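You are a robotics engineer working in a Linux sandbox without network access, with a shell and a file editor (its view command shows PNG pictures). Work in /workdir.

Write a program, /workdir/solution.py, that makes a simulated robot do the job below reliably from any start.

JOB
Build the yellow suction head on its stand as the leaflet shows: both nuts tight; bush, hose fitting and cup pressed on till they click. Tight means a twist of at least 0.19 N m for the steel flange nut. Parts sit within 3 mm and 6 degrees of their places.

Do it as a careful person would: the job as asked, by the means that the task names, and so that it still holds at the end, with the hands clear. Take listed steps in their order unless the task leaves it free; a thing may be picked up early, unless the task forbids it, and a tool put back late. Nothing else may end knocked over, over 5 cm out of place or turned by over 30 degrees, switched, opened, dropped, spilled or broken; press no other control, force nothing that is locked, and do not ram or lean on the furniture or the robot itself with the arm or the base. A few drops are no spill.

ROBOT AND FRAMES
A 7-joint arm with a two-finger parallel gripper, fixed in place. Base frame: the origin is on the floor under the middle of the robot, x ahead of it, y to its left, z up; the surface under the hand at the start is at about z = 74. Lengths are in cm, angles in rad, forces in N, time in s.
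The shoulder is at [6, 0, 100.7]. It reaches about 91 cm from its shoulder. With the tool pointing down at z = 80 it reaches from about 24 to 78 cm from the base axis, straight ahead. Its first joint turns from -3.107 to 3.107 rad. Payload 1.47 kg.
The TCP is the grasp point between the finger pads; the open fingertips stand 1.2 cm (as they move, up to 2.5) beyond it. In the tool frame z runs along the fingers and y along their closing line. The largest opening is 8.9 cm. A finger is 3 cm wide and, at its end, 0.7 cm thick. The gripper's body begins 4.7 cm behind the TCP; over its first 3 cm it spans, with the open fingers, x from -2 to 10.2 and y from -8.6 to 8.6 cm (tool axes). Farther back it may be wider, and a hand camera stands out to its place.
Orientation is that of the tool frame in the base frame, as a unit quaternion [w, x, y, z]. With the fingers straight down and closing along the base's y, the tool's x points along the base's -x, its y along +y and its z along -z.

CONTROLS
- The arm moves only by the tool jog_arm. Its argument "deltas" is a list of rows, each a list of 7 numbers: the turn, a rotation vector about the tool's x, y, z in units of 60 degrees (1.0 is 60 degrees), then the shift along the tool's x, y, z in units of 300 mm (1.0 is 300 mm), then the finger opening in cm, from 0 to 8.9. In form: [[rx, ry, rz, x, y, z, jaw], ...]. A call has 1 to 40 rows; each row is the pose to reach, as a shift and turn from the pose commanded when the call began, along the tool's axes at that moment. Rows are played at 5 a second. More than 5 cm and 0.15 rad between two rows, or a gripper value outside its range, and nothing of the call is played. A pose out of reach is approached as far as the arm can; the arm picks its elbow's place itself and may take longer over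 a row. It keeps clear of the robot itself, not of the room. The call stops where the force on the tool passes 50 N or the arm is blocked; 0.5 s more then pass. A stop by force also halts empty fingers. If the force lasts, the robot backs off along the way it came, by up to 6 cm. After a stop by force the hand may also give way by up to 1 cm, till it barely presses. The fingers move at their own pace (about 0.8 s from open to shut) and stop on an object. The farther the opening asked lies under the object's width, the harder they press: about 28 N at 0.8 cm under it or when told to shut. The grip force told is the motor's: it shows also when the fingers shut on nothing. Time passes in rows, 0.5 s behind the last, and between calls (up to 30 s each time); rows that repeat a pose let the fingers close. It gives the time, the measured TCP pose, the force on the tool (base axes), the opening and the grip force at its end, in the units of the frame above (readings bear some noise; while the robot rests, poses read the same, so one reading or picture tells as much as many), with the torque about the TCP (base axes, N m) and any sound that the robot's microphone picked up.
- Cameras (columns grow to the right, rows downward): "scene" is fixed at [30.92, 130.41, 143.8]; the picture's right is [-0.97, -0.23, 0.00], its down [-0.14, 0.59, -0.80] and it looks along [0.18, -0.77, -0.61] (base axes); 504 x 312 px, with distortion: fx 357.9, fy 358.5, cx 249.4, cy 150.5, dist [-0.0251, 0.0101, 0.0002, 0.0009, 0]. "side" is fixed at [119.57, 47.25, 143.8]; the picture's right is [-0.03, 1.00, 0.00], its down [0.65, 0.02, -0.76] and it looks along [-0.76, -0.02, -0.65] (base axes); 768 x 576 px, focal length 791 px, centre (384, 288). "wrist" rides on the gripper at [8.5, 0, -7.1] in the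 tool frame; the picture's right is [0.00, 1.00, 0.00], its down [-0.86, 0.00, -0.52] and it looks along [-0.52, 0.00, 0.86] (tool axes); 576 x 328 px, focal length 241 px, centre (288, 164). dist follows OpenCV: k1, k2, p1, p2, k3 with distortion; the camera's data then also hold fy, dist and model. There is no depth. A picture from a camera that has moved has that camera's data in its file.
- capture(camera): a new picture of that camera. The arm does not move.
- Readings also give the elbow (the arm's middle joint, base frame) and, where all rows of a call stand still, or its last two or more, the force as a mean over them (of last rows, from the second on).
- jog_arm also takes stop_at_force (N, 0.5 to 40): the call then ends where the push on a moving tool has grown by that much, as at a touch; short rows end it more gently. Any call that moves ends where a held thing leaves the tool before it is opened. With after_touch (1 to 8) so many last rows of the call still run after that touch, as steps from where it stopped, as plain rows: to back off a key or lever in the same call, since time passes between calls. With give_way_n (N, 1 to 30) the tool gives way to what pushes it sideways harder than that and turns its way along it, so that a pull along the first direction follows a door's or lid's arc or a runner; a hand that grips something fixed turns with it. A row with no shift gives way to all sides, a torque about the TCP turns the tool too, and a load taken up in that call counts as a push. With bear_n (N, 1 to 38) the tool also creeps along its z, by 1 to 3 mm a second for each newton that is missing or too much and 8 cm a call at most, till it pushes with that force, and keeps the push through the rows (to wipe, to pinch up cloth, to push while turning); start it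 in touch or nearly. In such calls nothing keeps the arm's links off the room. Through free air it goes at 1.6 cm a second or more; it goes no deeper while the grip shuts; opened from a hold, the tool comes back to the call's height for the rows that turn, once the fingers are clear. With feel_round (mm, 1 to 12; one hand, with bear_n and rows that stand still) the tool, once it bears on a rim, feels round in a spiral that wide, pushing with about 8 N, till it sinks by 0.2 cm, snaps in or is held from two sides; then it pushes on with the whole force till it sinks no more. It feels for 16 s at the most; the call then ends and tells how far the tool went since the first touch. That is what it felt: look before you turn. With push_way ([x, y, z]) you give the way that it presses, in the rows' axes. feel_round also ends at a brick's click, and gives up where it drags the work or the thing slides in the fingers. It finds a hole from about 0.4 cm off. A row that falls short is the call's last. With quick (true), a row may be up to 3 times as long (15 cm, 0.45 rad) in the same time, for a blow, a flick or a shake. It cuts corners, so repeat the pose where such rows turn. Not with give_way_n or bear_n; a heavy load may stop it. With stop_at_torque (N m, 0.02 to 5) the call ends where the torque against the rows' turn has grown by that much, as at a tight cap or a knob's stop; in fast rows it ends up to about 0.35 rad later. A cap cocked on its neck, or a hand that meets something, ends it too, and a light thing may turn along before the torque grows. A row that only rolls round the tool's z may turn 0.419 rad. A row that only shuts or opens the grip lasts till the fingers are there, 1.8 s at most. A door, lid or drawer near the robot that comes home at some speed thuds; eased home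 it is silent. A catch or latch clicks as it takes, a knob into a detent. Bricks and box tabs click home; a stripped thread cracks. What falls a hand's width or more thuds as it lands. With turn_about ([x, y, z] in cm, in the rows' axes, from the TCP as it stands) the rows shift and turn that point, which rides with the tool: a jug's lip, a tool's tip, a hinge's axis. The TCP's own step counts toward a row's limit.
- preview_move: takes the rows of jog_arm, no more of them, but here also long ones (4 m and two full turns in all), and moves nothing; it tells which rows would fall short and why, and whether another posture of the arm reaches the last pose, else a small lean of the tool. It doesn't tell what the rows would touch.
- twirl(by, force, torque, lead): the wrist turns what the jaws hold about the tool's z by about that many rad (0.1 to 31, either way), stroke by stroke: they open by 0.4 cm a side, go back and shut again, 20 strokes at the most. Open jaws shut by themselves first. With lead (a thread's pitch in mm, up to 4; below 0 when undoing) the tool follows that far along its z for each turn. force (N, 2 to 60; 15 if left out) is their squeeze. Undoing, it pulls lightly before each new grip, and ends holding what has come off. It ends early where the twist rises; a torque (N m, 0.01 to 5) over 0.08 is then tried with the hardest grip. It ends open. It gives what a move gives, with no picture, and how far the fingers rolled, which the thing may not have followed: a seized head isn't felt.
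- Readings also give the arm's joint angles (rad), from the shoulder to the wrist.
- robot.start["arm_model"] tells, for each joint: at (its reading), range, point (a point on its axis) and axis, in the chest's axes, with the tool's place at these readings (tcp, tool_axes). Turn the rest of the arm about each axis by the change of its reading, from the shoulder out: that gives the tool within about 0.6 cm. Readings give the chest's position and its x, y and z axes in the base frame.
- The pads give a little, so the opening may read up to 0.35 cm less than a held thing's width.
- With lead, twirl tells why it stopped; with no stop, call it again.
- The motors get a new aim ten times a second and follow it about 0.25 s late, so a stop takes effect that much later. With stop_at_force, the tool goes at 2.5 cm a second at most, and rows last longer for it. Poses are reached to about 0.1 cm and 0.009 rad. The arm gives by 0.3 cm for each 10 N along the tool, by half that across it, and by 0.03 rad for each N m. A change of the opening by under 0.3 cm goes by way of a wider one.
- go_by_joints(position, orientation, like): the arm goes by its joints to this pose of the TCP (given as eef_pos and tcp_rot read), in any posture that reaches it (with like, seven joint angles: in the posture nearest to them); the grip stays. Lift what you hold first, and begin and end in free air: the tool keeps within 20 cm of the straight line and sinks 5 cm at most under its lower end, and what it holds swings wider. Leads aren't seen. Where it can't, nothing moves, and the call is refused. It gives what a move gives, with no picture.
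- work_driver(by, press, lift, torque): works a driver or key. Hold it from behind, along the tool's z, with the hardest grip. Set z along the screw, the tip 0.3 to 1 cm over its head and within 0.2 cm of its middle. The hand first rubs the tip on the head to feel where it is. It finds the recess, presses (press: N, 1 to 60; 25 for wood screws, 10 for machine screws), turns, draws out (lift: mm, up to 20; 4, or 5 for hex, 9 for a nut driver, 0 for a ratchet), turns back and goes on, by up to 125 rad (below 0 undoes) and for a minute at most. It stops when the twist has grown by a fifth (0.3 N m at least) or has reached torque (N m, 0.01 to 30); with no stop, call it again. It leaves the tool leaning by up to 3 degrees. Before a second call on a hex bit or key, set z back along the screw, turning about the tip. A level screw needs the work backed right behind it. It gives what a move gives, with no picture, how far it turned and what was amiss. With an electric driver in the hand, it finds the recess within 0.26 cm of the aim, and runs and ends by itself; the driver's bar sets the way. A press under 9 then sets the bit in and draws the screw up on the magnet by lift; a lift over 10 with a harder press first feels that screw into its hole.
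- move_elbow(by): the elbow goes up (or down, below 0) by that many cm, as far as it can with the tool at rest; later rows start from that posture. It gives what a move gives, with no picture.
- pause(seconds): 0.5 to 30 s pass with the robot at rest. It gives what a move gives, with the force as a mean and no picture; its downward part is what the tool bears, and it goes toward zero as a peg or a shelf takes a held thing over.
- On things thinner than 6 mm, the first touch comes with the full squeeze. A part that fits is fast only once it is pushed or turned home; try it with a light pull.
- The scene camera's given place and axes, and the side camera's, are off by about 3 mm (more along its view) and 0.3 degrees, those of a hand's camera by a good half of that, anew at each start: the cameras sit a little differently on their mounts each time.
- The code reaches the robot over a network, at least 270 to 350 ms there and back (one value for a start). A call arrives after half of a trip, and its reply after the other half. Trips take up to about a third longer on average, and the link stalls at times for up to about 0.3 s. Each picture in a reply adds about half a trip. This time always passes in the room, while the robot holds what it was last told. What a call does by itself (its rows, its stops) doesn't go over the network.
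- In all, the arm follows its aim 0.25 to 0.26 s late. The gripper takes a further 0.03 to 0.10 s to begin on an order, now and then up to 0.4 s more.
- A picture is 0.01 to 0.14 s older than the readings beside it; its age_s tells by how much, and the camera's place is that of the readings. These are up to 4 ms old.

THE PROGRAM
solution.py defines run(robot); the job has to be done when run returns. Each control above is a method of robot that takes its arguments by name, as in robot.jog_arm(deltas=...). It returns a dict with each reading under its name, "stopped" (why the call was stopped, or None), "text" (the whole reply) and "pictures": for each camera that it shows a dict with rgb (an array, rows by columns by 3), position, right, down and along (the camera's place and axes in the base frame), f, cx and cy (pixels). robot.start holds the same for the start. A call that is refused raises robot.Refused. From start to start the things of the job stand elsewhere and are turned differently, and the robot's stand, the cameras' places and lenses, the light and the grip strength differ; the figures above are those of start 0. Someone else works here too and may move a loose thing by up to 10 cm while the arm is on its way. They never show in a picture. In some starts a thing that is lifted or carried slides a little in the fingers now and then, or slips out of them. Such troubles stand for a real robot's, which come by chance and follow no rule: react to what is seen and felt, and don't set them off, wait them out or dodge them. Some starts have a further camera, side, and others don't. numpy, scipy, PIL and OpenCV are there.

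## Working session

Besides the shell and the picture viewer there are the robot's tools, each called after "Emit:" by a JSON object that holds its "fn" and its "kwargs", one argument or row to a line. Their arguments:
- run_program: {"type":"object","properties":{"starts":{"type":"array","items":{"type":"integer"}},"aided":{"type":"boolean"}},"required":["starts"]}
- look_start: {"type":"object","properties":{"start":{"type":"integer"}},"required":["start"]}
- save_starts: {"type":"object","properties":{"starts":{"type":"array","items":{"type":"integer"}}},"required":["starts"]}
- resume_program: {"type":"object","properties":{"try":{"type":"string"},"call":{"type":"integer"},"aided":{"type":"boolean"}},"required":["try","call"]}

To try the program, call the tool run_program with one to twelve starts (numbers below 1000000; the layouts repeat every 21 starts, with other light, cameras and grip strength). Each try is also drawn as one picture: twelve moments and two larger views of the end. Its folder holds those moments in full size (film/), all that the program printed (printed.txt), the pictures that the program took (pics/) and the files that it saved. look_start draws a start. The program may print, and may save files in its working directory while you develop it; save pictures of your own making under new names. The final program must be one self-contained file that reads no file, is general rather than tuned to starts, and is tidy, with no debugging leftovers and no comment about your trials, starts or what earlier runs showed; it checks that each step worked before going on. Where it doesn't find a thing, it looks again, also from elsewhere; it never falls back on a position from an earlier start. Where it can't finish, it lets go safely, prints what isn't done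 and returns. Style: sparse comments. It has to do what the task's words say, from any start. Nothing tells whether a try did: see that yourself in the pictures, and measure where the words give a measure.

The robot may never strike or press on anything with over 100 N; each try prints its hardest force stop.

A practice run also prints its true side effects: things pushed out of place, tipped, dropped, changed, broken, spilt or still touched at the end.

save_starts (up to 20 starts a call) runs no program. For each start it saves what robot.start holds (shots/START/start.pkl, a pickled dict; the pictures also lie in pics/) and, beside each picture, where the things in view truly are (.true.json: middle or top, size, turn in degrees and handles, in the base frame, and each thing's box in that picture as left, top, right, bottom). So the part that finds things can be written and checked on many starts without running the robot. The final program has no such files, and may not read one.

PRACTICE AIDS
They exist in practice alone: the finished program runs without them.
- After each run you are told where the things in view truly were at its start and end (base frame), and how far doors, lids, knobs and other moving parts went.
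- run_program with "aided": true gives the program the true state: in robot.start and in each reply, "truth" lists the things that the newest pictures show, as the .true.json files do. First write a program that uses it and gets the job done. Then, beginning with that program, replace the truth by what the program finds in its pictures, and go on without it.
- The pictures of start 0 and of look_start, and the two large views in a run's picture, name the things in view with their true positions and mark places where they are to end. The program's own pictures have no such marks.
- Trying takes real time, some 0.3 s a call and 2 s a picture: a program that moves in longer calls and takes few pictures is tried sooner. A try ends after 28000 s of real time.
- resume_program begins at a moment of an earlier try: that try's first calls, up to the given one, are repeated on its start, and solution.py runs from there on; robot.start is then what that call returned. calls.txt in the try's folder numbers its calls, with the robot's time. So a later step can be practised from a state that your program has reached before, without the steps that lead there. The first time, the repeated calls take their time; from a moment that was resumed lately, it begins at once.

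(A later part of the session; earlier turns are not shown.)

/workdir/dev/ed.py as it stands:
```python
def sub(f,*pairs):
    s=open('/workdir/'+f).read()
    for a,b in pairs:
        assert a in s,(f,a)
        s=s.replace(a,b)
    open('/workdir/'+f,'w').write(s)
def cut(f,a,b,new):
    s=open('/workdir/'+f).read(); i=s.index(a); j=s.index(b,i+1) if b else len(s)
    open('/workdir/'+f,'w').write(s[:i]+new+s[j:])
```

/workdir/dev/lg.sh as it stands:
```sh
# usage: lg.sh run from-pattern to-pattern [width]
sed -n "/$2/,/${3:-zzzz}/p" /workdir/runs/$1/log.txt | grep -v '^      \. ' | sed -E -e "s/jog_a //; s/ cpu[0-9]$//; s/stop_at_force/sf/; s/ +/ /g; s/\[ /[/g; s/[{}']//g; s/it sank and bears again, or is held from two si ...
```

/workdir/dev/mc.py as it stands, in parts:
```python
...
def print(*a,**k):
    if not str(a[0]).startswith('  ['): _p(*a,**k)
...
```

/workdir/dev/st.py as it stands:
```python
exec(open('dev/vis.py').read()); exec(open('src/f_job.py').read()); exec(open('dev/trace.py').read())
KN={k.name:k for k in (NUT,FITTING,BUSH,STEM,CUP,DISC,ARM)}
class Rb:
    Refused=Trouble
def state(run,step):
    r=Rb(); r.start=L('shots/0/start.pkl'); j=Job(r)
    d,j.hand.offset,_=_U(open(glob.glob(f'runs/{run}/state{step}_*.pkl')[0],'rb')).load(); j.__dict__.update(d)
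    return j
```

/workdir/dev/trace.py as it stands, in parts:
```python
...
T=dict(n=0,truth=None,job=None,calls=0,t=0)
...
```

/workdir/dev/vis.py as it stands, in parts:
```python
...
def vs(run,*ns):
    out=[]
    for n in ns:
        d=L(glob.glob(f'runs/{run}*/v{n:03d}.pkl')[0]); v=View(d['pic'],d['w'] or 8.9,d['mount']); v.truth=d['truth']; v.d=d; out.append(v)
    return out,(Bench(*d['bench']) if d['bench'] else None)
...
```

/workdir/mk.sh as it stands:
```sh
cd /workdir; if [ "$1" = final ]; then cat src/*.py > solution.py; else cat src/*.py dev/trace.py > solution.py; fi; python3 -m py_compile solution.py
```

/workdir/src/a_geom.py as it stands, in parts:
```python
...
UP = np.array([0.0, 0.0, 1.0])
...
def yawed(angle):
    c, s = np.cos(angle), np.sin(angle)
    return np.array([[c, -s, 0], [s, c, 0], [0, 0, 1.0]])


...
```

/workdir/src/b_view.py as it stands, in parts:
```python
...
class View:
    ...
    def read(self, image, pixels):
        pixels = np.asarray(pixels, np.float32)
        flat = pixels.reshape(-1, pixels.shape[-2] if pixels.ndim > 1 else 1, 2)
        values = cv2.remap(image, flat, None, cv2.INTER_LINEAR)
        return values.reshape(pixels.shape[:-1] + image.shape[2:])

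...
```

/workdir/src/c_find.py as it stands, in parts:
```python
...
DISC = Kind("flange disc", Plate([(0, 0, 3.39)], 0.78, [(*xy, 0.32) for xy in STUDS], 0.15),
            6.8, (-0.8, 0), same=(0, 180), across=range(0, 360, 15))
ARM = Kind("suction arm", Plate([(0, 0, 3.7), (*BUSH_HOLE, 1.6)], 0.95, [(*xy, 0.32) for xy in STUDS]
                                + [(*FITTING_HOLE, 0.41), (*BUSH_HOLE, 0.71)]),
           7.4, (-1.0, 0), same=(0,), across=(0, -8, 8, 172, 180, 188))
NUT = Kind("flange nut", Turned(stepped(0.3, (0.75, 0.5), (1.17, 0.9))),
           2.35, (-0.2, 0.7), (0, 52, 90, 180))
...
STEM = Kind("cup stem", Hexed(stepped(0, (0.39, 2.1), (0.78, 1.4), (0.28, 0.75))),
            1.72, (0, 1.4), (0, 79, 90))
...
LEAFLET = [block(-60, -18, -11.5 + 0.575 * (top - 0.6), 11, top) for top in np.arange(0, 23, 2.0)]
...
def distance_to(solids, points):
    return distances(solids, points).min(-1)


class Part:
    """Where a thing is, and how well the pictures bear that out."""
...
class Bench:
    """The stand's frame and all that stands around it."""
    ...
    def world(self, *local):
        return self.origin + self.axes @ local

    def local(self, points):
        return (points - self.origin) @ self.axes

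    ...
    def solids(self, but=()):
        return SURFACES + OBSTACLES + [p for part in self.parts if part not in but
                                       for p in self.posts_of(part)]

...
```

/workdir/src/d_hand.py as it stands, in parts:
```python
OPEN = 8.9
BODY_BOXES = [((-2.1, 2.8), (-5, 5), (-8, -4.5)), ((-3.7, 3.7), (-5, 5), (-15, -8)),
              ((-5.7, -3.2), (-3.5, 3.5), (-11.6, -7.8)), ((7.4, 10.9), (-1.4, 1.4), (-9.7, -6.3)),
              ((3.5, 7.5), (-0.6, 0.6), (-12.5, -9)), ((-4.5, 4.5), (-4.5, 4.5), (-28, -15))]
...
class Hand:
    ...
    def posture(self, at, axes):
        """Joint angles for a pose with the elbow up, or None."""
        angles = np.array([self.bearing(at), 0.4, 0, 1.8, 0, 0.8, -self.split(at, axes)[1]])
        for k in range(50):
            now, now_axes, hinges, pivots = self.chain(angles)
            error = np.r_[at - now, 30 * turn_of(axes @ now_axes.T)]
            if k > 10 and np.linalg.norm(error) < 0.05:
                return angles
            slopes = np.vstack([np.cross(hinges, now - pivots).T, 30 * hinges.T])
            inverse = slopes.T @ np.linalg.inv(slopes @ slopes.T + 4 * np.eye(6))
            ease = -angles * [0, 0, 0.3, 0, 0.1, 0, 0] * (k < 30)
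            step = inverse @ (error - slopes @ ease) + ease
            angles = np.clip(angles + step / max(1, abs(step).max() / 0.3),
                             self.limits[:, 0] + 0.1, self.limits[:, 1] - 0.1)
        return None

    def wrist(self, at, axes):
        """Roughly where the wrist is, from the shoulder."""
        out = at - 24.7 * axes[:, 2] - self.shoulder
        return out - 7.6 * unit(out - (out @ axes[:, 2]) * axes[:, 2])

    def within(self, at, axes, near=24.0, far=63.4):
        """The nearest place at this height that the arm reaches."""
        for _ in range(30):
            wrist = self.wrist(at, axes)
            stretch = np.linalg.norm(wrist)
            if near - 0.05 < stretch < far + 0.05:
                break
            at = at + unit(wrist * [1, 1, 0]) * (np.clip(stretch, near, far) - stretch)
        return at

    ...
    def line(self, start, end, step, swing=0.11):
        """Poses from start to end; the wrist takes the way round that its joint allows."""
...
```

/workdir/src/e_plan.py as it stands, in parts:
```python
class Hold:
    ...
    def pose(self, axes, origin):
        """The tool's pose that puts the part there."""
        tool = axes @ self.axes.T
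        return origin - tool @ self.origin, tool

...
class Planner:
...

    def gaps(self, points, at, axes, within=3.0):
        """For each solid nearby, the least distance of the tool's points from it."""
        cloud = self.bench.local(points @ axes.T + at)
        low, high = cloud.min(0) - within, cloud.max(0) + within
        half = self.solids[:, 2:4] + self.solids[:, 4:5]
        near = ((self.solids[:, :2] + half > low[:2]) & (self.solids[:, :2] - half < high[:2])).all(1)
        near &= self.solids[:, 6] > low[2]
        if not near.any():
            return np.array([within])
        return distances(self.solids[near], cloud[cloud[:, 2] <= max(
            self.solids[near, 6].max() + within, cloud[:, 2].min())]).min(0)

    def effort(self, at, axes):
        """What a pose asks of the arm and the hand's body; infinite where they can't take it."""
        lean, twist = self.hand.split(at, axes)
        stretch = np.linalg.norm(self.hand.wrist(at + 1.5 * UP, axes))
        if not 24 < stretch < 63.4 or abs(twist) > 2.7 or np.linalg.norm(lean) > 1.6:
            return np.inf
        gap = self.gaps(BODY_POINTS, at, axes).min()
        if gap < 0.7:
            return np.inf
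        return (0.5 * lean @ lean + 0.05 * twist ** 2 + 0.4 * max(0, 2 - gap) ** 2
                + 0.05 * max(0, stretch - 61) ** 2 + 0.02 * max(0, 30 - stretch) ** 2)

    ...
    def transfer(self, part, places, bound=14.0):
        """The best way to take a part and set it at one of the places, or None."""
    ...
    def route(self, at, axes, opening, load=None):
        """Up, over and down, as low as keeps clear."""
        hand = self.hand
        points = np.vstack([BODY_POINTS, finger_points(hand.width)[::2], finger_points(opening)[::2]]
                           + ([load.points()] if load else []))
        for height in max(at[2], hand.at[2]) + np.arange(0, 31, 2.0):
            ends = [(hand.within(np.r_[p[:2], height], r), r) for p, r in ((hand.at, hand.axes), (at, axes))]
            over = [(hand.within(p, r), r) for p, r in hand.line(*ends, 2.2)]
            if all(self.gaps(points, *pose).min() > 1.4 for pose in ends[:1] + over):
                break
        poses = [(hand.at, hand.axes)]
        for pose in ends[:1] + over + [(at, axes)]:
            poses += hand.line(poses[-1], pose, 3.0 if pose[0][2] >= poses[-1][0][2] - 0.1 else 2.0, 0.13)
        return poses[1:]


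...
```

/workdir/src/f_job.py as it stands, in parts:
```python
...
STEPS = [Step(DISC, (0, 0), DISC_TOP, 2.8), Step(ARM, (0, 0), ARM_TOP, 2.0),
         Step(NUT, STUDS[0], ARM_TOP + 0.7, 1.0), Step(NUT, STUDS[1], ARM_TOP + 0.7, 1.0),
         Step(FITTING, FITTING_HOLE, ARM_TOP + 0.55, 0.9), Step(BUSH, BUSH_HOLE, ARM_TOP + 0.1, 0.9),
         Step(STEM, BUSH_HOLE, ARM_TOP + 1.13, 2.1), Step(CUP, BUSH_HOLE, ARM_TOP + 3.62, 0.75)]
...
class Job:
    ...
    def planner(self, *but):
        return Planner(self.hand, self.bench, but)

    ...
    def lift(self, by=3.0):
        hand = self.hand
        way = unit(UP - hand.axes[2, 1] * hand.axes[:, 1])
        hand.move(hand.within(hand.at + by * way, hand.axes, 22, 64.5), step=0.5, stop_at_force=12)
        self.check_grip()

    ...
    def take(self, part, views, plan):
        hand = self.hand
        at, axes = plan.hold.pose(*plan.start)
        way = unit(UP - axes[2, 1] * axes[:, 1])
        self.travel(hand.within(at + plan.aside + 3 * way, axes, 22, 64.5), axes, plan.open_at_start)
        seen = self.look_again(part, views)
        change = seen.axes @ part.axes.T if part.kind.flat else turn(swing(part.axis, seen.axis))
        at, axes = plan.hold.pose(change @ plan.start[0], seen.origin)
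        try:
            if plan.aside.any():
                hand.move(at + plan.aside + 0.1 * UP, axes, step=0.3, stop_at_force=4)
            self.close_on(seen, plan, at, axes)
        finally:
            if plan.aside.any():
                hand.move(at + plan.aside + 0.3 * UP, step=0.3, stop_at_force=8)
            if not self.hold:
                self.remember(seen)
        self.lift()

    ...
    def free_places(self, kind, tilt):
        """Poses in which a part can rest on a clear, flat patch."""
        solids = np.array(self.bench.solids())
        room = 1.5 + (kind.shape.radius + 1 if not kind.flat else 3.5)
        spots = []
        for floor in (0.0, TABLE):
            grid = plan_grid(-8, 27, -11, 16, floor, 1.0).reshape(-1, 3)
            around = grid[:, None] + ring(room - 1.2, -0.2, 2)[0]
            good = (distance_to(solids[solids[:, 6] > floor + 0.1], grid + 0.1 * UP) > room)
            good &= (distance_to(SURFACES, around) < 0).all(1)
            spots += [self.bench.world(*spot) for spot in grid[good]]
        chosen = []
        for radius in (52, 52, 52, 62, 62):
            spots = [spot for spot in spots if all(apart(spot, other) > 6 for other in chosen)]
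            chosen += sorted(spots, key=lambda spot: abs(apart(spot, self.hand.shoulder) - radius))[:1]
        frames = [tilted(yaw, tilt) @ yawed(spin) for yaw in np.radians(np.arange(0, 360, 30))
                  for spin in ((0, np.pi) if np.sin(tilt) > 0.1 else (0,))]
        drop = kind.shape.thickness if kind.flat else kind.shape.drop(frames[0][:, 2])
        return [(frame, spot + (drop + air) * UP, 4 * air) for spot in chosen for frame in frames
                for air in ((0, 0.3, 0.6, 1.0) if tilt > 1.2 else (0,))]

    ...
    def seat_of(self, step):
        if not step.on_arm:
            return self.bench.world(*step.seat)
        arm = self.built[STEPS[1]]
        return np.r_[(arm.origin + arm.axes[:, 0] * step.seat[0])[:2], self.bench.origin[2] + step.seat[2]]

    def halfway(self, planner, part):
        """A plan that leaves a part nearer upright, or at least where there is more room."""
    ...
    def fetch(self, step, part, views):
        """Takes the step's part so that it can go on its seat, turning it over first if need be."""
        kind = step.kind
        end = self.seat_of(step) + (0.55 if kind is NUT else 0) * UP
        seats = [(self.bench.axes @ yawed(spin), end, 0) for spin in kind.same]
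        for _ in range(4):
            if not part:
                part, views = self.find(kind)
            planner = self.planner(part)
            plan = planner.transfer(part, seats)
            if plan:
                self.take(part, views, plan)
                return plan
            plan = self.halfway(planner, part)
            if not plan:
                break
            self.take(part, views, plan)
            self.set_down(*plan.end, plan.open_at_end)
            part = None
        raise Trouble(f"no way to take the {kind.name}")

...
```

```bash
cd /workdir && python3 - <<'E'
exec(open('dev/ed.py').read())
sub('src/d_hand.py',("def within(self, at, axes, near=24.0, far=63.4):","def within(self, at, axes, near=NEAREST, far=FARTHEST):"),
("OPEN = 8.9\n","OPEN = 8.9\nNEAREST, FARTHEST = 15.0, 63.4  # The wrist's distance from the shoulder.\n"),
("self.limits[:, 0] + 0.1, self.limits[:, 1] - 0.1)","self.limits[:, 0] + 0.05, self.limits[:, 1] - 0.05)"))
sub('src/e_plan.py',("if not 24 < stretch < 63.4 or","if not NEAREST < stretch < FARTHEST or"),
("""        for height in max(at[2], hand.at[2]) + np.arange(0, 31, 2.0):
            ends = [(hand.within(np.r_[p[:2], height], r), r) for p, r in ((hand.at, hand.axes), (at, axes))]
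            over = [(hand.within(p, r), r) for p, r in hand.line(*ends, 2.2)]
""","""        both = (hand.at, hand.axes), (at, axes)
        near = min([24.0] + [np.linalg.norm(hand.wrist(*pose)) for pose in both])
        for height in max(at[2], hand.at[2]) + np.arange(0, 31, 2.0):
            ends = [(hand.within(np.r_[p[:2], height], r, near), r) for p, r in both]
            over = [(hand.within(p, r, near), r) for p, r in hand.line(*ends, 2.2)]
"""))
sub('src/f_job.py',("hand.axes, 22, 64.5)","hand.axes, far=64.5)"),("axes, 22, 64.5), axes","axes, far=64.5), axes"))
E
cat > /tmp/t1.py <<'E'
exec(open('dev/st.py').read())
j=state('024_start15',1)
arm=[p for p in j.bench.parts if p.kind is ARM][0]
step=STEPS[1]
b0=j.bench
loc=[(p.kind,b0.axes.T@p.axes,b0.local(p.origin)) for p in b0.parts if p.kind.flat]
for dx,dy in [(0,0),(-3.5,0),(0,-3.5),(-3.5,-3.5),(-7,0),(0,-7),(-7,-7),(-10,7),(3.5,3.5),(7,0),(3.5,25),(-10,39),(-3.5,39)]:
    j.bench=b=Bench(b0.yaw,b0.origin+[dx,dy,0]); b.parts=[Part(k,b.axes@a,b.world(*o)) for k,a,o in loc]
    arm=[p for p in j.bench.parts if p.kind is ARM][0]
    seats=[(j.bench.axes@yawed(s),j.seat_of(step),0) for s in ARM.same]
    print(dx,dy,end=' '); p=j.planner(arm).transfer(arm,seats)
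    if p: print('     stretch',np.linalg.norm(j.hand.wrist(*p.hold.pose(*p.start))))
E
python3 /tmp/t1.py 2>&1 | tail -90
```

```text
0 0   [0 0s] transfer <plan rho18 o[1.05 0.   0.93] take lean18 tw9 8.6 put lean18 tw-66 8.6 end[0.  0.  6.8] t0> cpu1
     stretch 16.39292629432828
-3.5 0   [0 0s] transfer  cpu1
0 -3.5   [0 0s] transfer  cpu1
-3.5 -3.5   [0 0s] transfer  cpu0
-7 0   [0 0s] transfer  cpu0
0 -7   [0 0s] transfer  cpu1
-7 -7   [0 0s] transfer  cpu0
-10 7   [0 0s] transfer <plan rho18 o[1.05 0.   0.93] take lean18 tw-13 8.6 put lean18 tw-83 8.6 end[0.  0.  6.8] t0> cpu1
     stretch 16.520908745447656
3.5 3.5   [0 0s] transfer <plan rho18 o[1.05 0.   0.93] take lean18 tw9 8.6 put lean18 tw-68 8.6 end[0.  0.  6.8] t0> cpu1
     stretch 21.290907720466162
7 0   [0 0s] transfer <plan rho18 o[1.05 0.   0.93] take lean18 tw17 8.6 put lean18 tw-62 8.6 end[0.  0.  6.8] t0> cpu1
     stretch 21.96880065320773
3.5 25   [0 0s] transfer <plan rho18 o[1.05 0.   0.93] take lean18 tw-8 8.6 put lean18 tw-86 8.6 end[0.  0.  6.8] t0> cpu1
     stretch 38.40808077015073
-10 39   [0 0s] transfer <plan rho18 o[1.05 0.   0.93] take lean18 tw-25 8.6 put lean18 tw-103 8.6 end[0.  0.  6.8] t0> cpu1
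     stretch 47.579206392892615
-3.5 39   [0 0s] transfer <plan rho18 o[1.05 0.   0.93] take lean18 tw-20 8.6 put lean18 tw-98 8.6 end[0.  0.  6.8] t0> cpu1
     stretch 48.909617405437444
```

```bash
cd /workdir && python3 - <<'E'
exec(open('dev/ed.py').read())
sub('src/e_plan.py',('''    def gaps(self, points''','''    def brush_leaflet(self):
        """From now on the hand may nudge the leaflet's edge, which stands loose."""
        self.solids[self.solids[:, 0] == LEAFLET[0][0], 0] -= 3.0
        return self

    def gaps(self, points'''))
sub('src/f_job.py',('''            plan = self.halfway(planner, part)
''','''            plan = self.halfway(planner, part) or self.halfway(planner.brush_leaflet(), part)
'''))
E
sh dev/lg.sh 024_start7 "STAGED" zzzz 200 | grep -v "^ \[[0-9]*\] " | head -90 | tail -72
```

```text
STAGED <stem [20.58 9.67 0.98] t90 m1.00 e[0.06 -0.01 -2.27] tt90>
 [204 541s] inspect [< arm [-12. -7.23 1.81] t0 m0.74 e[0.01 -0.07 -0.14] tt0> v60]
 [204 541s] transfer <plan rho18 o[1.05 0. 0.93] take lean18 tw-25 8.6 put lean18 tw-101 8.6 end[0. 0. 6.8] t0>
 [210 557s] take w7.39 o[1.08 0. 0.97] q[2.06 0.46 -0.66 2.2 0.35 0.32 0.26]
 [212 563s] fit_held v62 < arm [0.18 0.07 10.45] t1 m0.54 e[0.05 -0.11 -0.13] tt1> d[0.16 -0. -0. ] a0.6 m0 0.31
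 [228 595s] on_seat v65 < arm [0.08 -0.06 7.01] t4 m0.66 e[0.01 -0.15 -0.17] tt4> off[0.08 -0.06 0.21] arm 
suction arm: done
 [235 613s] inspect [< nut [2.82 -9.02 0.7 ] t0 m0.53 e[-0.01 -0.14 -0.15] tt0> v68]
 [235 613s] transfer <plan rho0 o[0.6 0. 2.12] take lean0 tw-26 4.0 put lean0 tw-4 4.0 end[0. -2.5 8.05] t0>
 [244 631s] take w2.37 o[0.6 0. 2.07] q[1.4 0.27 -0.29 2.23 0.13 0.65 0.36]
 [246 634s] fit_held v70 < nut [0.06 -2.56 9.99] t2 m0.66 e[-0.09 -0.13 -0.16] tt1> d[-0.13 -0. -0.01] a1.7 m0 0.26
 [262 665s] on_seat v73 < nut [0.02 -2.52 8.13] t1 m0.55 e[0.02 -0.07 -0.12] tt0> off[0.02 -0.02 0.63]
 [280 864s] on_seat v76 < nut [-0.02 -2.55 7.48] t3 m0.55 e[-0.04 -0.06 -0.17] tt0> off[-0.02 -0.05 -0.02]
flange nut: done
 [286 883s] inspect [v79]
 [292 903s] inspect [v82]
 [299 922s] inspect [v85]
 [305 940s] inspect [v88]
looking for the flange nut
 [326 987s] take_stock <disc [0.02 0.03 5.83] t1 m0.00 e[0.01 -0.07 -0.13] tt0> < arm [0.01 -0.02 6.77] t0 m0.63 e[-0.03 -0.06 -0.17] tt0> < nut [-0.02 -2.55 7.48] t3 m0.55 e[-0.04 -0.06 -0.17] tt0> <
 [333 1039s] inspect [v101]
 [339 1056s] inspect [<stem [21.12 9.76 -0.02] t90 m0.43 e[0.02 -0.13 -0.17] tt90> v104]
 [345 1077s] inspect [v107]
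 [351 1093s] inspect [v110]
looking for the flange nut
 [384 1177s] take_stock <disc [0.02 0.03 5.83] t1 m0.00 e[0.01 -0.07 -0.13] tt0> < arm [0.01 -0.02 6.77] t0 m0.63 e[-0.03 -0.06 -0.17] tt0> < nut [-0.02 -2.55 7.48] t3 m0.55 e[-0.04 -0.06 -0.17] tt0> 
 [390 1221s] inspect [v128]
 [396 1240s] inspect [< cup [11.19 -0.5 2.3 ] t0 m0.34 e[-0.06 -0.15 -0.15] tt0> v131]
 [402 1259s] inspect [v134]
 [408 1276s] inspect [<stem [21.11 9.71 -0.02] t90 m0.41 e[-0.03 -0.16 -0.17] tt90> v137]
looking for the flange nut
 [436 1346s] take_stock <disc [0.02 0.03 5.83] t1 m0.00 e[0.01 -0.07 -0.13] tt0> < arm [0.01 -0.02 6.77] t0 m0.63 e[-0.03 -0.06 -0.17] tt0> < nut [-0.02 -2.55 7.48] t3 m0.55 e[-0.04 -0.06 -0.17] tt0> 
 [442 1394s] inspect [< nut [5.57 -2.86 2.37] t90 m0.34 e[-0.01 -0.14 -0.08] tt90> v153]
 [442 1394s] transfer 
 [442 1394s] transfer 
 [442 1394s] transfer 
 [442 1394s] rescue 
no way to take the flange nut
 [450 1426s] on_seat v156 < nut [-0.16 2.49 7.51] t12 m0.04> NONE
 [456 1443s] inspect [< nut [5.6 -2.89 2.37] t90 m0.32 e[-0.01 -0.18 -0.08] tt90> v159]
 [456 1443s] transfer 
 [456 1443s] transfer 
 [456 1443s] transfer 
 [456 1443s] rescue 
no way to take the flange nut
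 [463 1474s] on_seat v162 < nut [0.16 2.42 7.53] t18 m0.03> NONE
 [469 1491s] inspect [< nut [5.56 -2.88 2.37] t90 m0.34 e[-0.03 -0.15 -0.08] tt90> v165]
 [469 1491s] transfer 
 [469 1491s] transfer 
 [469 1491s] transfer 
 [469 1491s] rescue 
no way to take the flange nut
 [476 1521s] on_seat v168 < nut [-0.14 2.49 7.48] t12 m0.04> NONE
 [482 1538s] inspect [< nut [5.57 -2.88 2.37] t90 m0.34 e[-0.02 -0.15 -0.08] tt90> v171]
 [482 1538s] transfer 
 [482 1538s] transfer 
 [482 1538s] transfer 
 [482 1538s] rescue 
no way to take the flange nut
 [490 1571s] on_seat v174 < nut [-0.13 2.5 7.49] t13 m0.04> NONE
 [496 1588s] inspect [< nut [5.58 -2.87 2.37] t90 m0.33 e[-0. -0.15 -0.08] tt90> v177]
 [496 1588s] transfer 
 [496 1588s] transfer 
 [496 1588s] transfer 
 [496 1588s] rescue 
no way to take the flange nut
 [503 1620s] on_seat v180 < nut [-0.29 2.44 7.89] t14 m0.03> NONE
 [509 1636s] inspect [< nut [5.57 -2.89 2.37] t90 m0.33 e[-0.02 -0.16 -0.08] tt90> v183]
 [509 1636s] transfer 
 [509 1636s] transfer 
 [509 1636s] transfer 
 [509 1636s] rescue 
```

```bash
cd /workdir && python3 - <<'E'
exec(open('dev/ed.py').read())
sub('src/f_job.py',(''' or self.halfway(planner.brush_leaflet(), part)
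''','''
'''),('''            plan = planner.transfer(part, seats)
            if plan:
''','''            plan = planner.transfer(part, seats)
            if not plan and kind.flat:
                plan = planner.brush_leaflet().transfer(part, seats)
            if plan:
'''),('''        return [(frame, spot + (drop + air) * UP, 4 * air) for spot in chosen for frame in frames
                for air''','''
        def clear(frame, spot):
            underside = kind.shape.skin @ frame.T + spot + (drop + 0.7) * UP
            return distance_to(solids, self.bench.local(underside)).min() > 0.6

        return [(frame, spot + (drop + air) * UP, 4 * air)
                for spot in chosen for frame in frames if clear(frame, spot)
                for air'''))
E
cat > /tmp/t1.py <<'E'
exec(open('dev/st.py').read())
j=state('024_start15',1)
step=STEPS[1]
b0=j.bench
for k in (DISC,ARM,NUT,STEM): print(k.name,[len(j.free_places(k,t)) for t in k.rests])
loc=[(p.kind,b0.axes.T@p.axes,b0.local(p.origin)) for p in b0.parts if p.kind.flat]
for dx,dy in [(0,0),(-3.5,0),(-3.5,-3.5),(-7,-7)]:
    j.bench=b=Bench(b0.yaw,b0.origin+[dx,dy,0]); b.parts=[Part(k,b.axes@a,b.world(*o)) for k,a,o in loc]
    arm=[p for p in j.bench.parts if p.kind is ARM][0]
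    seats=[(j.bench.axes@yawed(s),j.seat_of(step),0) for s in ARM.same]
    print(dx,dy,end=' '); p=j.planner(arm).brush_leaflet().transfer(arm,seats)
    if p: print('     stretch',np.linalg.norm(j.hand.wrist(*p.hold.pose(*p.start))))
E
python3 /tmp/t1.py 2>&1 | tail -90; sh mk.sh
```

```text
flange disc [48]
suction arm [13]
flange nut [60, 120, 480, 240]
cup stem [60, 480, 480]
0 0   [0 0s] transfer <plan rho0 o[0.   0.   0.61] take lean0 tw9 8.6 put lean0 tw-64 8.6 end[0.  0.  6.8] t0> cpu0
     stretch 24.652443882158988
-3.5 0   [0 0s] transfer <plan rho6 o[0.55 0.   0.61] take lean6 tw4 8.6 put lean6 tw-67 8.6 end[0.  0.  6.8] t0> cpu1
     stretch 24.41712657077777
-3.5 -3.5   [0 0s] transfer <plan rho18 o[0.15 0.   0.63] take lean18 tw-7 8.2 put lean18 tw-78 8.6 end[0.  0.  6.8] t0> cpu1
     stretch 27.78687255752661
-7 -7   [0 0s] transfer <plan rho30 o[0.65 0.   0.68] take lean30 tw-7 8.6 put lean30 tw-75 8.6 end[0.  0.  6.8] t0> cpu1
     stretch 27.878209227353935
```

Emit:
{"fn": "run_program", "kwargs": {
  "starts": [120,107,108,115,116,122]
}}

```text
start 120: the program ran to its end; ended at 1114 s after 335 calls; force stops 0; side effects: none; picture: runs/026_start120/film.png
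truly, at the start (base frame, cm): flange disc middle [54.1, -2.5, 75.2], turned -35.0 degrees; suction arm middle [32.4, 25.8, 76.1], turned 45.0 degrees; cup stem middle [61.7, 10.2, 76.9], turned 163.0 degrees; steel flange nut middle [31.2, 15.4, 75.5], turned -131.0 degrees; steel flange nut middle [60.0, 17.7, 74.7], turned 46.0 degrees; guide bush middle [46.8, 2.3, 75.8], turned -45.0 degrees; hose fitting middle [55.4, 19.8, 75.4], turned -137.0 degrees; suction cup middle [42.6, 6.5, 75.9], turned -45.0 degrees; suction head leaflet middle [15.5, 41.6, 85.1], turned -46.0 degrees; flange stand middle [45.9, 15.9, 78.7], turned -45.0 degrees; suction head board middle [45.2, 13.5, 75.5], turned -45.0 degrees; engraved slate coaster middle [44.5, 53.6, 74.3], turned -34.0 degrees; bubble wrap sleeve middle [44.7, 54.1, 74.0]
truly, at the end (base frame, cm): flange disc middle [42.6, 19.1, 80.2], turned -44.0 degrees; suction arm middle [46.1, 15.9, 81.1], turned -45.0 degrees; cup stem middle [50.8, 11.0, 82.7], turned 165.0 degrees; steel flange nut middle [40.9, 17.4, 82.3], turned -178.0 degrees; steel flange nut middle [44.5, 20.9, 82.3], turned 32.0 degrees; guide bush middle [50.9, 11.0, 81.7], turned -87.0 degrees; hose fitting middle [47.5, 14.4, 82.1], turned -134.0 degrees; suction cup middle [50.8, 11.0, 85.2], turned -22.0 degrees; flange stand middle [45.9, 16.0, 78.7], turned -45.0 degrees; suction head board middle [45.3, 13.5, 75.5], turned -45.0 degrees; grey spacer middle [67.4, 22.7, 74.8], turned -45.0 degrees; riser block middle [61.0, -10.2, 75.4], turned -43.0 degrees; metal card middle [72.6, 22.0, 74.3], turned -45.0 degrees; metal card middle [72.7, 22.0, 74.2], turned -45.0 degrees; metal card middle [72.7, 21.9, 74.0], turned -45.0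 degrees; grey spacer middle [71.6, 26.9, 74.8], turned -45.0 degrees

start 107: the program ran to its end; ended at 1460 s after 499 calls; force stops 0; side effects: none; picture: runs/026_start107/film.png
truly, at the start (base frame, cm): flange disc middle [50.5, 29.4, 75.2], turned -35.0 degrees; suction arm middle [28.9, 57.6, 76.1], turned 45.0 degrees; cup stem middle [62.3, 40.9, 76.1], turned 20.0 degrees; steel flange nut middle [45.0, 55.7, 75.5], turned -43.0 degrees; steel flange nut middle [52.6, 54.1, 74.7], turned 7.0 degrees; guide bush middle [42.4, 31.7, 75.8], turned -128.0 degrees; hose fitting middle [52.0, 40.0, 76.2], turned -104.0 degrees; suction cup middle [34.9, 40.6, 75.9], turned -79.0 degrees; flange stand middle [42.3, 47.7, 78.7], turned -45.0 degrees; suction head board middle [41.7, 45.3, 75.5], turned -45.0 degrees; suction head leaflet middle [13.0, 74.2, 85.1], turned -47.0 degrees
truly, at the end (base frame, cm): flange disc middle [39.1, 51.0, 80.2], turned -45.0 degrees; suction arm middle [42.5, 47.6, 81.1], turned -46.0 degrees; cup stem middle [47.2, 42.8, 82.7], turned 165.0 degrees; steel flange nut middle [40.9, 52.7, 82.3], turned -41.0 degrees; steel flange nut middle [37.4, 49.2, 82.3], turned -11.0 degrees; guide bush middle [47.2, 42.7, 81.7], turned -44.0 degrees; hose fitting middle [44.0, 46.1, 82.1], turned -23.0 degrees; suction cup middle [47.2, 42.8, 85.2], turned -93.0 degrees; flange stand middle [42.3, 47.8, 78.7], turned -45.0 degrees; suction head board middle [41.7, 45.3, 75.5], turned -45.0 degrees; grey spacer middle [63.9, 54.6, 74.8], turned -45.0 degrees; riser block middle [57.4, 21.7, 75.4], turned -43.0 degrees; metal card middle [69.1, 53.8, 74.3], turned -45.0 degrees; grey spacer middle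 [68.1, 58.7, 74.8], turned -45.0 degrees
364 the cup stem didn't go on
398 looking for the cup stem

start 108: the program ran to its end; ended at 1154 s after 363 calls; force stops 0; side effects: none; picture: runs/026_start108/film.png
truly, at the start (base frame, cm): flange disc middle [50.5, 36.4, 75.2], turned -35.0 degrees; suction arm middle [28.9, 64.7, 76.1], turned 45.0 degrees; cup stem middle [65.0, 49.9, 76.1], turned -99.0 degrees; steel flange nut middle [30.5, 53.9, 75.5], turned -45.0 degrees; steel flange nut middle [59.1, 46.8, 75.5], turned -44.0 degrees; guide bush middle [40.9, 40.3, 75.8], turned -45.0 degrees; hose fitting middle [57.2, 50.7, 76.2], turned 47.0 degrees; suction cup middle [39.0, 45.4, 75.9], turned -45.0 degrees; suction head leaflet middle [12.6, 81.7, 85.1], turned -45.0 degrees; flange stand middle [42.3, 54.8, 78.7], turned -45.0 degrees; suction head board middle [41.7, 52.3, 75.5], turned -45.0 degrees
truly, at the end (base frame, cm): flange disc middle [39.1, 58.0, 80.2], turned -44.0 degrees; suction arm middle [42.5, 54.7, 81.1], turned -45.0 degrees; cup stem middle [47.3, 49.9, 82.7], turned -107.0 degrees; steel flange nut middle [40.9, 59.8, 82.3], turned -59.0 degrees; steel flange nut middle [37.3, 56.2, 82.3], turned -65.0 degrees; guide bush middle [47.3, 49.9, 81.7], turned 29.0 degrees; hose fitting middle [44.0, 53.2, 82.1], turned 130.0 degrees; suction cup middle [47.3, 49.9, 85.2], turned -85.0 degrees; flange stand middle [42.3, 54.8, 78.7], turned -45.0 degrees; suction head board middle [41.7, 52.3, 75.5], turned -45.0 degrees; grey spacer middle [63.9, 61.6, 74.8], turned -45.0 degrees; riser block middle [57.4, 28.7, 75.4], turned -43.0 degrees; metal card middle [69.1, 60.8, 74.3], turned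 -45.0 degrees; grey spacer middle [68.1, 65.8, 74.8], turned -45.0 degrees

start 115: the program ran to its end; ended at 1068 s after 331 calls; force stops 0; side effects: none; picture: runs/026_start115/film.png
truly, at the start (base frame, cm): flange disc middle [54.6, 27.0, 75.2], turned -118.0 degrees; suction arm middle [32.4, 54.1, 76.1], turned 45.0 degrees; cup stem middle [47.2, 53.8, 76.9], turned -20.0 degrees; steel flange nut middle [34.1, 43.3, 75.5], turned -45.0 degrees; steel flange nut middle [38.3, 39.0, 75.5], turned -45.0 degrees; guide bush middle [59.0, 33.0, 75.8], turned 66.0 degrees; hose fitting middle [57.5, 44.5, 75.4], turned 76.0 degrees; suction cup middle [42.6, 34.8, 75.9], turned -45.0 degrees; flange stand middle [45.9, 44.2, 78.7], turned -45.0 degrees; suction head board middle [45.2, 41.7, 75.5], turned -45.0 degrees; suction head leaflet middle [19.1, 73.4, 85.1], turned -47.0 degrees
truly, at the end (base frame, cm): flange disc middle [42.8, 47.4, 80.2], turned -45.0 degrees; suction arm middle [46.0, 44.0, 81.1], turned -46.0 degrees; cup stem middle [50.8, 39.1, 82.7], turned -24.0 degrees; steel flange nut middle [40.9, 45.6, 82.3], turned -64.0 degrees; steel flange nut middle [44.5, 49.1, 82.3], turned -56.0 degrees; guide bush middle [50.7, 39.1, 81.7], turned 163.0 degrees; hose fitting middle [47.4, 42.5, 82.1], turned 85.0 degrees; suction cup middle [50.8, 39.1, 85.2], turned -83.0 degrees; flange stand middle [45.9, 44.2, 78.7], turned -45.0 degrees; suction head board middle [45.3, 41.7, 75.5], turned -45.0 degrees; grey spacer middle [67.4, 51.0, 74.8], turned -45.0 degrees; riser block middle [60.9, 18.1, 75.4], turned -43.0 degrees; metal card middle [72.6, 50.2, 74.3], turned -45.0 degrees; metal card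 middle [72.7, 50.2, 74.1], turned -46.0 degrees; metal card middle [72.7, 50.1, 74.0], turned -45.0 degrees; grey spacer middle [71.6, 55.2, 74.8], turned -45.0 degrees

start 116: the program ran to its end; ended at 1091 s after 348 calls; force stops 0; side effects: none; picture: runs/026_start116/film.png
truly, at the start (base frame, cm): flange disc middle [40.2, 35.6, 75.2], turned 130.0 degrees; suction arm middle [25.4, 61.2, 76.1], turned 45.0 degrees; cup stem middle [59.0, 40.9, 76.9], turned -155.0 degrees; steel flange nut middle [25.6, 50.3, 75.5], turned 110.0 degrees; steel flange nut middle [31.2, 46.1, 75.5], turned -45.0 degrees; guide bush middle [45.3, 61.2, 75.0], turned 128.0 degrees; hose fitting middle [54.0, 49.7, 75.4], turned -175.0 degrees; suction cup middle [32.6, 40.5, 75.9], turned 0.0 degrees; suction head leaflet middle [10.1, 78.7, 85.1], turned -46.0 degrees; flange stand middle [38.8, 51.3, 78.7], turned -45.0 degrees; suction head board middle [38.2, 48.8, 75.5], turned -45.0 degrees
truly, at the end (base frame, cm): flange disc middle [35.6, 54.4, 80.2], turned 136.0 degrees; suction arm middle [39.0, 51.2, 81.1], turned -44.0 degrees; cup stem middle [43.8, 46.5, 82.7], turned -144.0 degrees; steel flange nut middle [33.8, 52.6, 82.3], turned 26.0 degrees; steel flange nut middle [37.3, 56.2, 82.3], turned -42.0 degrees; guide bush middle [43.8, 46.4, 81.7], turned -178.0 degrees; hose fitting middle [40.5, 49.7, 82.1], turned -141.0 degrees; suction cup middle [43.8, 46.5, 85.2], turned -23.0 degrees; flange stand middle [38.8, 51.2, 78.7], turned -45.0 degrees; suction head board middle [38.2, 48.8, 75.5], turned -45.0 degrees; grey spacer middle [60.4, 58.1, 74.8], turned -45.0 degrees; riser block middle [53.9, 25.2,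 75.4], turned -43.0 degrees; metal card middle [65.5, 57.3, 74.3], turned -45.0 degrees; metal card middle [65.6, 57.3, 74.2], turned -45.0 degrees; metal card middle [65.6, 57.3, 74.1], turned -46.0 degrees; metal card middle [65.6, 57.2, 74.0], turned -45.0 degrees

start 122: the program ran to its end; ended at 1375 s after 429 calls; force stops 0; side effects: none; picture: runs/026_start122/film.png
truly, at the start (base frame, cm): flange disc middle [52.9, 24.3, 75.2], turned -43.0 degrees; suction arm middle [32.4, 54.1, 76.1], turned 45.0 degrees; cup stem middle [65.0, 34.7, 76.9], turned -76.0 degrees; steel flange nut middle [33.3, 43.6, 75.5], turned -101.0 degrees; steel flange nut middle [40.1, 36.5, 75.5], turned -108.0 degrees; guide bush middle [54.5, 51.2, 75.0], turned -130.0 degrees; hose fitting middle [65.5, 39.7, 75.4], turned 18.0 degrees; suction cup middle [60.8, 47.8, 75.1], turned 104.0 degrees; suction head leaflet middle [17.6, 72.7, 85.1], turned -43.0 degrees
truly, at the end (base frame, cm): flange disc middle [42.7, 47.4, 80.2], turned -46.0 degrees; suction arm middle [46.0, 44.0, 81.1], turned -45.0 degrees; cup stem middle [50.8, 39.2, 82.7], turned -44.0 degrees; steel flange nut middle [40.9, 45.6, 82.3], turned -106.0 degrees; steel flange nut middle [44.4, 49.1, 82.3], turned -134.0 degrees; guide bush middle [50.8, 39.2, 81.7], turned 134.0 degrees; hose fitting middle [47.5, 42.5, 82.1], turned -43.0 degrees; suction cup middle [50.8, 39.2, 85.2], turned 109.0 degrees; flange stand middle [45.9, 44.2, 78.7], turned -45.0 degrees; suction head board middle [45.2, 41.7, 75.5], turned -45.0 degrees; grey spacer middle [67.4, 51.0, 74.8], turned -45.0 degrees; riser block middle [60.9, 18.1, 75.4], turned -43.0 degrees;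 metal card middle [72.6, 50.2, 74.3], turned -45.0 degrees; grey spacer middle [71.6, 55.2, 74.8], turned -45.0 degrees
203 the hose fitting isn't where it was
216 looking for the hose fitting
255 the hose fitting has left the fingers
262 looking for the hose fitting
```

```bash
cd /workdir; sed -n "/guide bush: done/,/cup stem: done/p" runs/026_start107/log.txt | sed -E -e "s/jog_a //; s/ cpu[0-9]$//; s/stop_at_force/sf/; s/ +/ /g; s/\[ /[/g; s/[{}']//g" | cut -c1-200 | head -120
```

```text
guide bush: done
 rec [(stem, 0.47, 1), ( cup, 0.13, 77)]
 [279 966s] inspect <stem [23.48 9.28 1.34] t0 m0.49> -> [<stem [23.49 9.3 1.32] t0 m0.48> [v70 v71 v72]]
 [279 966s] transfer <plan rho0 o[0. 0. 2.73] take lean0 tw3 3.3 put lean0 tw-1 3.3 end[11.53 -0.08 7.93] t0>
 [288 986s] take w1.59 o[0.04 0. 2.69] q[0.54 0.99 0.17 0.99 -0.15 1.17 0.01]
 . [-0.18 0.05 1.37] n11
 [290 989s] fit_held v74 <stem [11.35 0. 10.97] t0 m0.23> d[0.04 0. 0.69] a0.0 m0 -0.05
 . [0.04 0.12 0.68] n1
 . [-0.03 -0.04 0.24] n2
 . [0.04 0.08 0.18] n1
 . [0.02 0.02 0.06] n1
 . [0.02 0.01 0.04] n1
 . [0.02 0.01 0.04] n1
 . [-0. -0.03 -0.01] n1
 [298] sf: 3 at[11.5 -0.2 13.65] F[-0.8 -0.1 0.9] w1.59 row 3: touch 
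 . [-0.01 -0.02 -0.01] n28
 [299] bear_n: 6, feel_round: 4 at[11.22 -0.11 12.74] F[0.1 -0.17 4.72] w1.59 went: [-0.16, 0.26, -0.92] | row 4: it sank and bears again, or is held from two sides 
 . [-0.28 0.11 -0.92] n4
 [300] sf: 6 at[11.23 -0.08 12.71] F[0.3 0.7 0.4] w1.59 row 5: touch 
 . [-0.28 0.14 -0.95] n19
 . [-0.26 0.1 1.26] n5
 . [-0.08 0.05 1.31] n3
 [303 1011s] fit_held v75 <stem [11.44 -0.08 11.59] t0 m0.11> d[-0.05 0. -0. ] a0.6 m0 0.03
 . [0.07 -0.12 0.69] n3
 . [-0.05 -0.03 0.29] n2
 . [-0.01 0.11 0.09] n1
 . [0.09 0.02 0.02] n1
 . [-0.06 -0.01 -0.01] n1
 . [-0.06 0.02 -0. ] n1
 . [0.04 -0.07 -0.02] n1
 [311] sf: 3 at[11.61 -0.13 13.64] F[0.2 -0.2 0.3] w1.59 row 4: touch 
 . [0.09 0.03 -0.02] n28
 [312] bear_n: 6, feel_round: 4 at[11.08 0.06 12.8 ] F[0.18 -0.34 4.8 ] w1.59 went: [-0.23, 0.49, -0.82] | row 4: it sank and bears again, or is held from two sides 
 . [-0.41 0.25 -0.86] n4
 [313] sf: 6 at[11.08 0.07 12.8 ] F[0.8 0.3 1. ] w1.59 row 5: touch 
 . [-0.4 0.26 -0.86] n19
 . [-0.38 0.33 1.29] n5
 . [-0.05 -0.05 1.3 ] n3
 [316 1034s] fit_held v76 <stem [11.55 -0.05 11.58] t1 m0.08> d[0.02 0. 0. ] a0.9 m0 0.04
 . [0.09 -0.07 0.58] n3
 . [-0.03 0.07 0.26] n1
 . [-0.03 0.05 0.14] n1
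 . [-0.03 -0.06 -0.01] n1
 . [-0.04 -0.01 -0.03] n1
 . [0.04 0.07 0.06] n1
 . [-0.01 -0. -0.03] n1
 [324] sf: 3 at[11.59 -0.08 13.6 ] F[0.6 0.5 1.3] w1.59 row 3: touch 
 . [0.01 0.03 -0.06] n28
 [325] bear_n: 6, feel_round: 4 at[11.1 -0.06 12.71] F[0. -0.25 4.68] w1.59 went: [-0.37, 0.33, -0.89] | heard: pop | row 4: it sank and bears again, or is held from two sides 
 . [-0.46 0.09 -0.95] n4
 [326] sf: 6 at[11.15 0.01 12.71] F[0.7 0.1 0.2] w1.59 heard: snap | row 5: touch 
 . [-0.41 0.16 -0.95] n18
 . [-0.37 0.14 1.32] n5
 . [-0.07 0.03 1.23] n3
 [329 1056s] fit_held v77 <stem [11.38 -0.23 11.51] t0 m0.12> d[-0.11 0. -0. ] a0.1 m0 0.04
 . [0.02 0.01 0.58] n3
 . [0.02 0.04 0.39] n1
 . [0.02 0.03 0.05] n1
 . [-0.07 -0.09 -0. ] n1
 . [-0.01 -0.01 -0.01] n1
 . [0.04 0.05 -0.03] n1
 . [-0.02 -0.05 0.05] n1
 [337] sf: 3 at[11.4 -0.22 13.62] F[0.5 0.9 0.6] w1.59 row 5: touch 
 . [-0.04 -0. -0.04] n28
 [338] bear_n: 6, feel_round: 4 at[11.2 0.06 12.67] F[0.18 -0.26 4.75] w1.59 went: [0.02, 0.32, -0.94] | row 4: it sank and bears again, or is held from two sides 
 . [-0.26 0.31 -0.99] n4
 [339] sf: 6 at[11.2 0.06 12.66] F[0.1 0.1 0.3] w1.59 row 6: touch 
 . [-0.25 0.31 -1. ] n18
 [340] sf: 12 at[11.17 0.02 14.96] F[0. -0.1 -1.1] w1.59 heard: pop 
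 . [-0.29 0.26 1.3 ] n5
 . [-0.05 0.04 1.27] n3
 [342 1080s] fit_held v78 <stem [11.41 -0.07 11.55] t1 m0.12> d[-0.1 0. -0.01] a1.2 m0 0.03
 . [0.12 0.12 0.59] n3
 . [-0.08 -0.07 0.28] n2
 . [0.1 0.03 0.07] n1
 . [-0. -0.05 -0.01] n1
 . [-0.08 -0.01 -0. ] n1
 . [0.01 0.04 -0. ] n1
 . [0.01 0.05 0.02] n1
 [350] sf: 3 at[11.5 -0.08 13.61] F[-0.1 -0.2 0.8] w1.59 heard: snap | row 4: touch 
 . [0.03 0.01 -0.05] n28
 [351] bear_n: 6, feel_round: 4 at[11.28 0.04 12.46] F[0.15 0.18 4.13] w1.59 went: [-0.04, 0.2, -1.12] | row 4: it sank and bears again, or is held from two sides 
 . [-0.22 0.15 -1.2 ] n4
 [352] sf: 6 at[11.29 0.05 12.45] F[0.8 0.7 0.8] w1.59 row 6: touch 
 . [-0.21 0.16 -1.21] n16
 . [-0.07 0.17 1.19] n5
 . [-0.09 -0.02 1.26] n3
 [355 1101s] fit_held v79 <stem [11.5 -0.18 11.76] t0 m0.12> d[-0.01 0. -0.22] a0.2 m0 0.01
 . [0.01 -0.02 0.59] n3
 . [-0.02 0.06 0.39] n1
 . [-0. 0.05 0.09] n1
 . [0.04 -0.07 -0.01] n1
 . [-0.01 -0.04 -0.01] n1
 [361] sf: 3 at[11.52 -0.22 13.62] F[0.3 0.4 0.6] w1.59 row 5: touch 
 . [-0.09 0.01 -0.04] n28
 [362] bear_n: 6, feel_round: 4 at[11.35 -0.07 12.32] F[-0.19 -0.16 3.98] w1.59 went: [-0.03, 0.18, -1.29] | heard: pop | row 4: it sank and bears again, or is held from two sides 
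 . [-0.27 0.2 -1.34] n4
 [363] sf: 6 at[11.36 0.04 12.24] F[0. -0.3 0. ] w1.59 heard: snap | row 7: touch 
 . [-0.27 0.31 -1.42] n15
 [364] sf: 12 at[11.39 -0.1 14.85] F[0.3 0. -0.3] w1.59 heard: pop 
 . [-0.23 0.18 1.19] n6
the cup stem didnt go on
 . [-0.08 -0.03 1.38] n14
 [367 1124s] fit_held v80 <stem [-0.07 -9.07 4.31] t2 m0.09> d[-0.05 0. -0. ] a1.9 m0 0.03
 . [-0.04 -0.11 0.51] n3
 . [0.05 0.03 0.39] n1
 . [0.04 0.03 0.07] n1
 . [0.02 0.01 -0.01] n1
 [372] sf: 2 at[0.06 -8.99 5.73] F[0.1 0.5 0.9] w1.59 row 8: touch 
 . [0.05 0.1 -0.58] n15
 . [0.05 0.1 -0.58] n4
 [380 1150s] on_seat v83 <stem [11.55 -0.06 9.96] t2 m0.06> NONE o[39.12 51. 74.72] arm < arm [0.01 0.08 6.78] t0 m0.43>
 rec [( cup, 0.1, 4), (stem, 0.06, 2)]
 [386 1173s] inspect <stem [0. -9. 2.12] t0 m1.00> -> [[v84 v85 v86]]
 rec [( cup, 0.16, 80), (stem, 0.16, 82)]
 [392 1191s] inspect <stem [10.6 -3.95 1.97] t85 m0.19> -> [[v87 v88 v89]]
 rec [(stem, 0.16, 93), ( cup, 0.08, 84)]
 [398 1209s] inspect <stem [8.33 -4.19 1.79] t76 m0.17> -> [[v90 v91 v92]]
looking for the cup stem
 [418 1246s] take_stock <disc [-0.08 0.01 5.79] t0 m0.00> < arm [0.01 0.08 6.78] t0 m0.43> < nut [-0. -2.53 7.5 ] t1 m0.00> < nut [-0.01 2.48 7.51] t2 m0.00> <ting [6.81 -0.05 7.32] t0 m0.00> <bush [1
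```

```bash
cd /workdir && tail -22 dev/vis.py; sed -n "/looking for the cup stem/,/cup stem: done/p" runs/026_start107/log.txt | grep -v '^      \. ' | sed -E -e "s/jog_a //; s/ cpu[0-9]$//; s/stop_at_force/sf/; s/ +/ /g; s/\[ /[/g; s/[{}']//g" | cut -c1-200 | tail -n +3; cat > /tmp/t2.py <<'E'
exec(open('dev/vis.py').read())
V_,b=vs('026_start107',73,74,75,77,79,80)
ims=[]
for v in V_:
    h=v.d['hold']; bodies=[]
    c=v.d['p']+v.d['R']@[0,0,2.7]
    if h: bodies=[(STEM.shape,v.d['R']@h[1],v.d['p']+v.d['R']@h[2])]
    ims.append(np.vstack([over(v,[],3,c,50),over(v,bodies,3,c,50)]))
cv2.imwrite('/tmp/a.png',np.hstack(ims))
E
python3 /tmp/t2.py
```

```text
def ortho(view,c,z,u0,u1,v0,v1,ppc=20,st=1):
    us=np.arange(u0*ppc,u1*ppc)/ppc; vs=np.arange(v1*ppc,v0*ppc,-1)/ppc
    P=np.array([c[0],c[1],z])+us[None,:,None]*U+vs[:,None,None]*V
    im=view.read(view.rgb,view.project(P))[...,::-1].astype(np.uint8).copy()
    for a in range(u0,u1,st):
        for b in range(v0,v1,st):
            cv2.circle(im,(int((a-u0)*ppc),int((v1-b)*ppc)),2 if a%5==0 and b%5==0 else 1,(255,0,0) if a%5==0 and b%5==0 else (0,0,255),-1)
    return im
NAMES={'steel flange nut':'flange nut','cup stem':'cup stem','guide bush':'guide bush','hose fitting':'hose fitting','suction cup':'suction cup'}
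def calibrated(s):
    yaw,o,m,ps=L(f'dev/cal{s}.pkl'); b=Bench(yaw,o); b.parts=[Part(k,*p) for k,p in zip((DISC,ARM),ps)]
    return load(f'runs/008_start{s}/sv*.pkl',m),b,m
KN={k.name:k for k in (NUT,FITTING,BUSH,STEM,CUP,DISC,ARM)}
def vs(run,*ns):
    out=[]
    for n in ns:
        d=L(glob.glob(f'runs/{run}*/v{n:03d}.pkl')[0]); v=View(d['pic'],d['w'] or 8.9,d['mount']); v.truth=d['truth']; v.d=d; out.append(v)
    return out,(Bench(*d['bench']) if d['bench'] else None)
def tr(v,name): return [t for t in v.truth if t['name'].endswith(name)]
def sheet(ims,cols,f='/tmp/a.png'):
    while len(ims)%cols: ims.append(ims[0]*0)
    cv2.imwrite(f,np.vstack([np.hstack(ims[i:i+cols]) for i in range(0,len(ims),cols)]))
 rec [(stem, 0.44, 87), ( cup, 0.12, 79)]
 [424 1290s] inspect <stem [-4.22 -12.98 -0.03] t87 m0.30> -> [<stem [-2.91 -13.07 -0.02] t90 m0.46> [v103 v104 v105]]
 [424 1290s] transfer <plan rho90 o[-1.6 0. 2.38] take lean30 tw69 3.3 put lean90 tw30 3.3 end[11.51 -0.08 7.93] t0>
 [433 1308s] take w1.59 o[-1.51 0. 2.33] q[0.73 0.23 0.35 2.42 -1.65 0.22 0.3 ]
 [435 1314s] fit_held v107 <stem [11.47 -0.23 11.31] t1 m0.37> d[-0.28 -0. 0. ] a1.1 m0 0.09
 [443] sf: 3 at[12.65 -2.06 9.77] F[1. -0.5 0.4] w1.59 heard: snap | row 27: touch 
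 [451 1348s] on_seat v110 <stem [11.48 -0.07 7.91] t0 m0.39> off[-0.05 0.03 -0.02] o[39.12 51. 74.72] arm < arm [0.03 0.06 6.79] t0 m0.44>
 [456] sf: 4 at[11.43 -0.09 12.56] F[-0.4 -0.6 0.2] w0.01 row 10: touch 
 [464] move_  at[12.26 -0.29 14.79] F[-0.7 -0.1 0.3] w3.99 out of reach, approached as far as the arm can: row 1 [0.604, 0.489, 0.236, 1.6, -0.14, 1.075, -1.105]
 [464 1385s] on_seat v113 <stem [11.48 -0.05 7.9 ] t0 m0.40> off[-0.04 0.03 -0.03] o[39.12 51. 74.72] arm < arm [0.02 0.09 6.78] t0 m0.43>
cup stem: done
```

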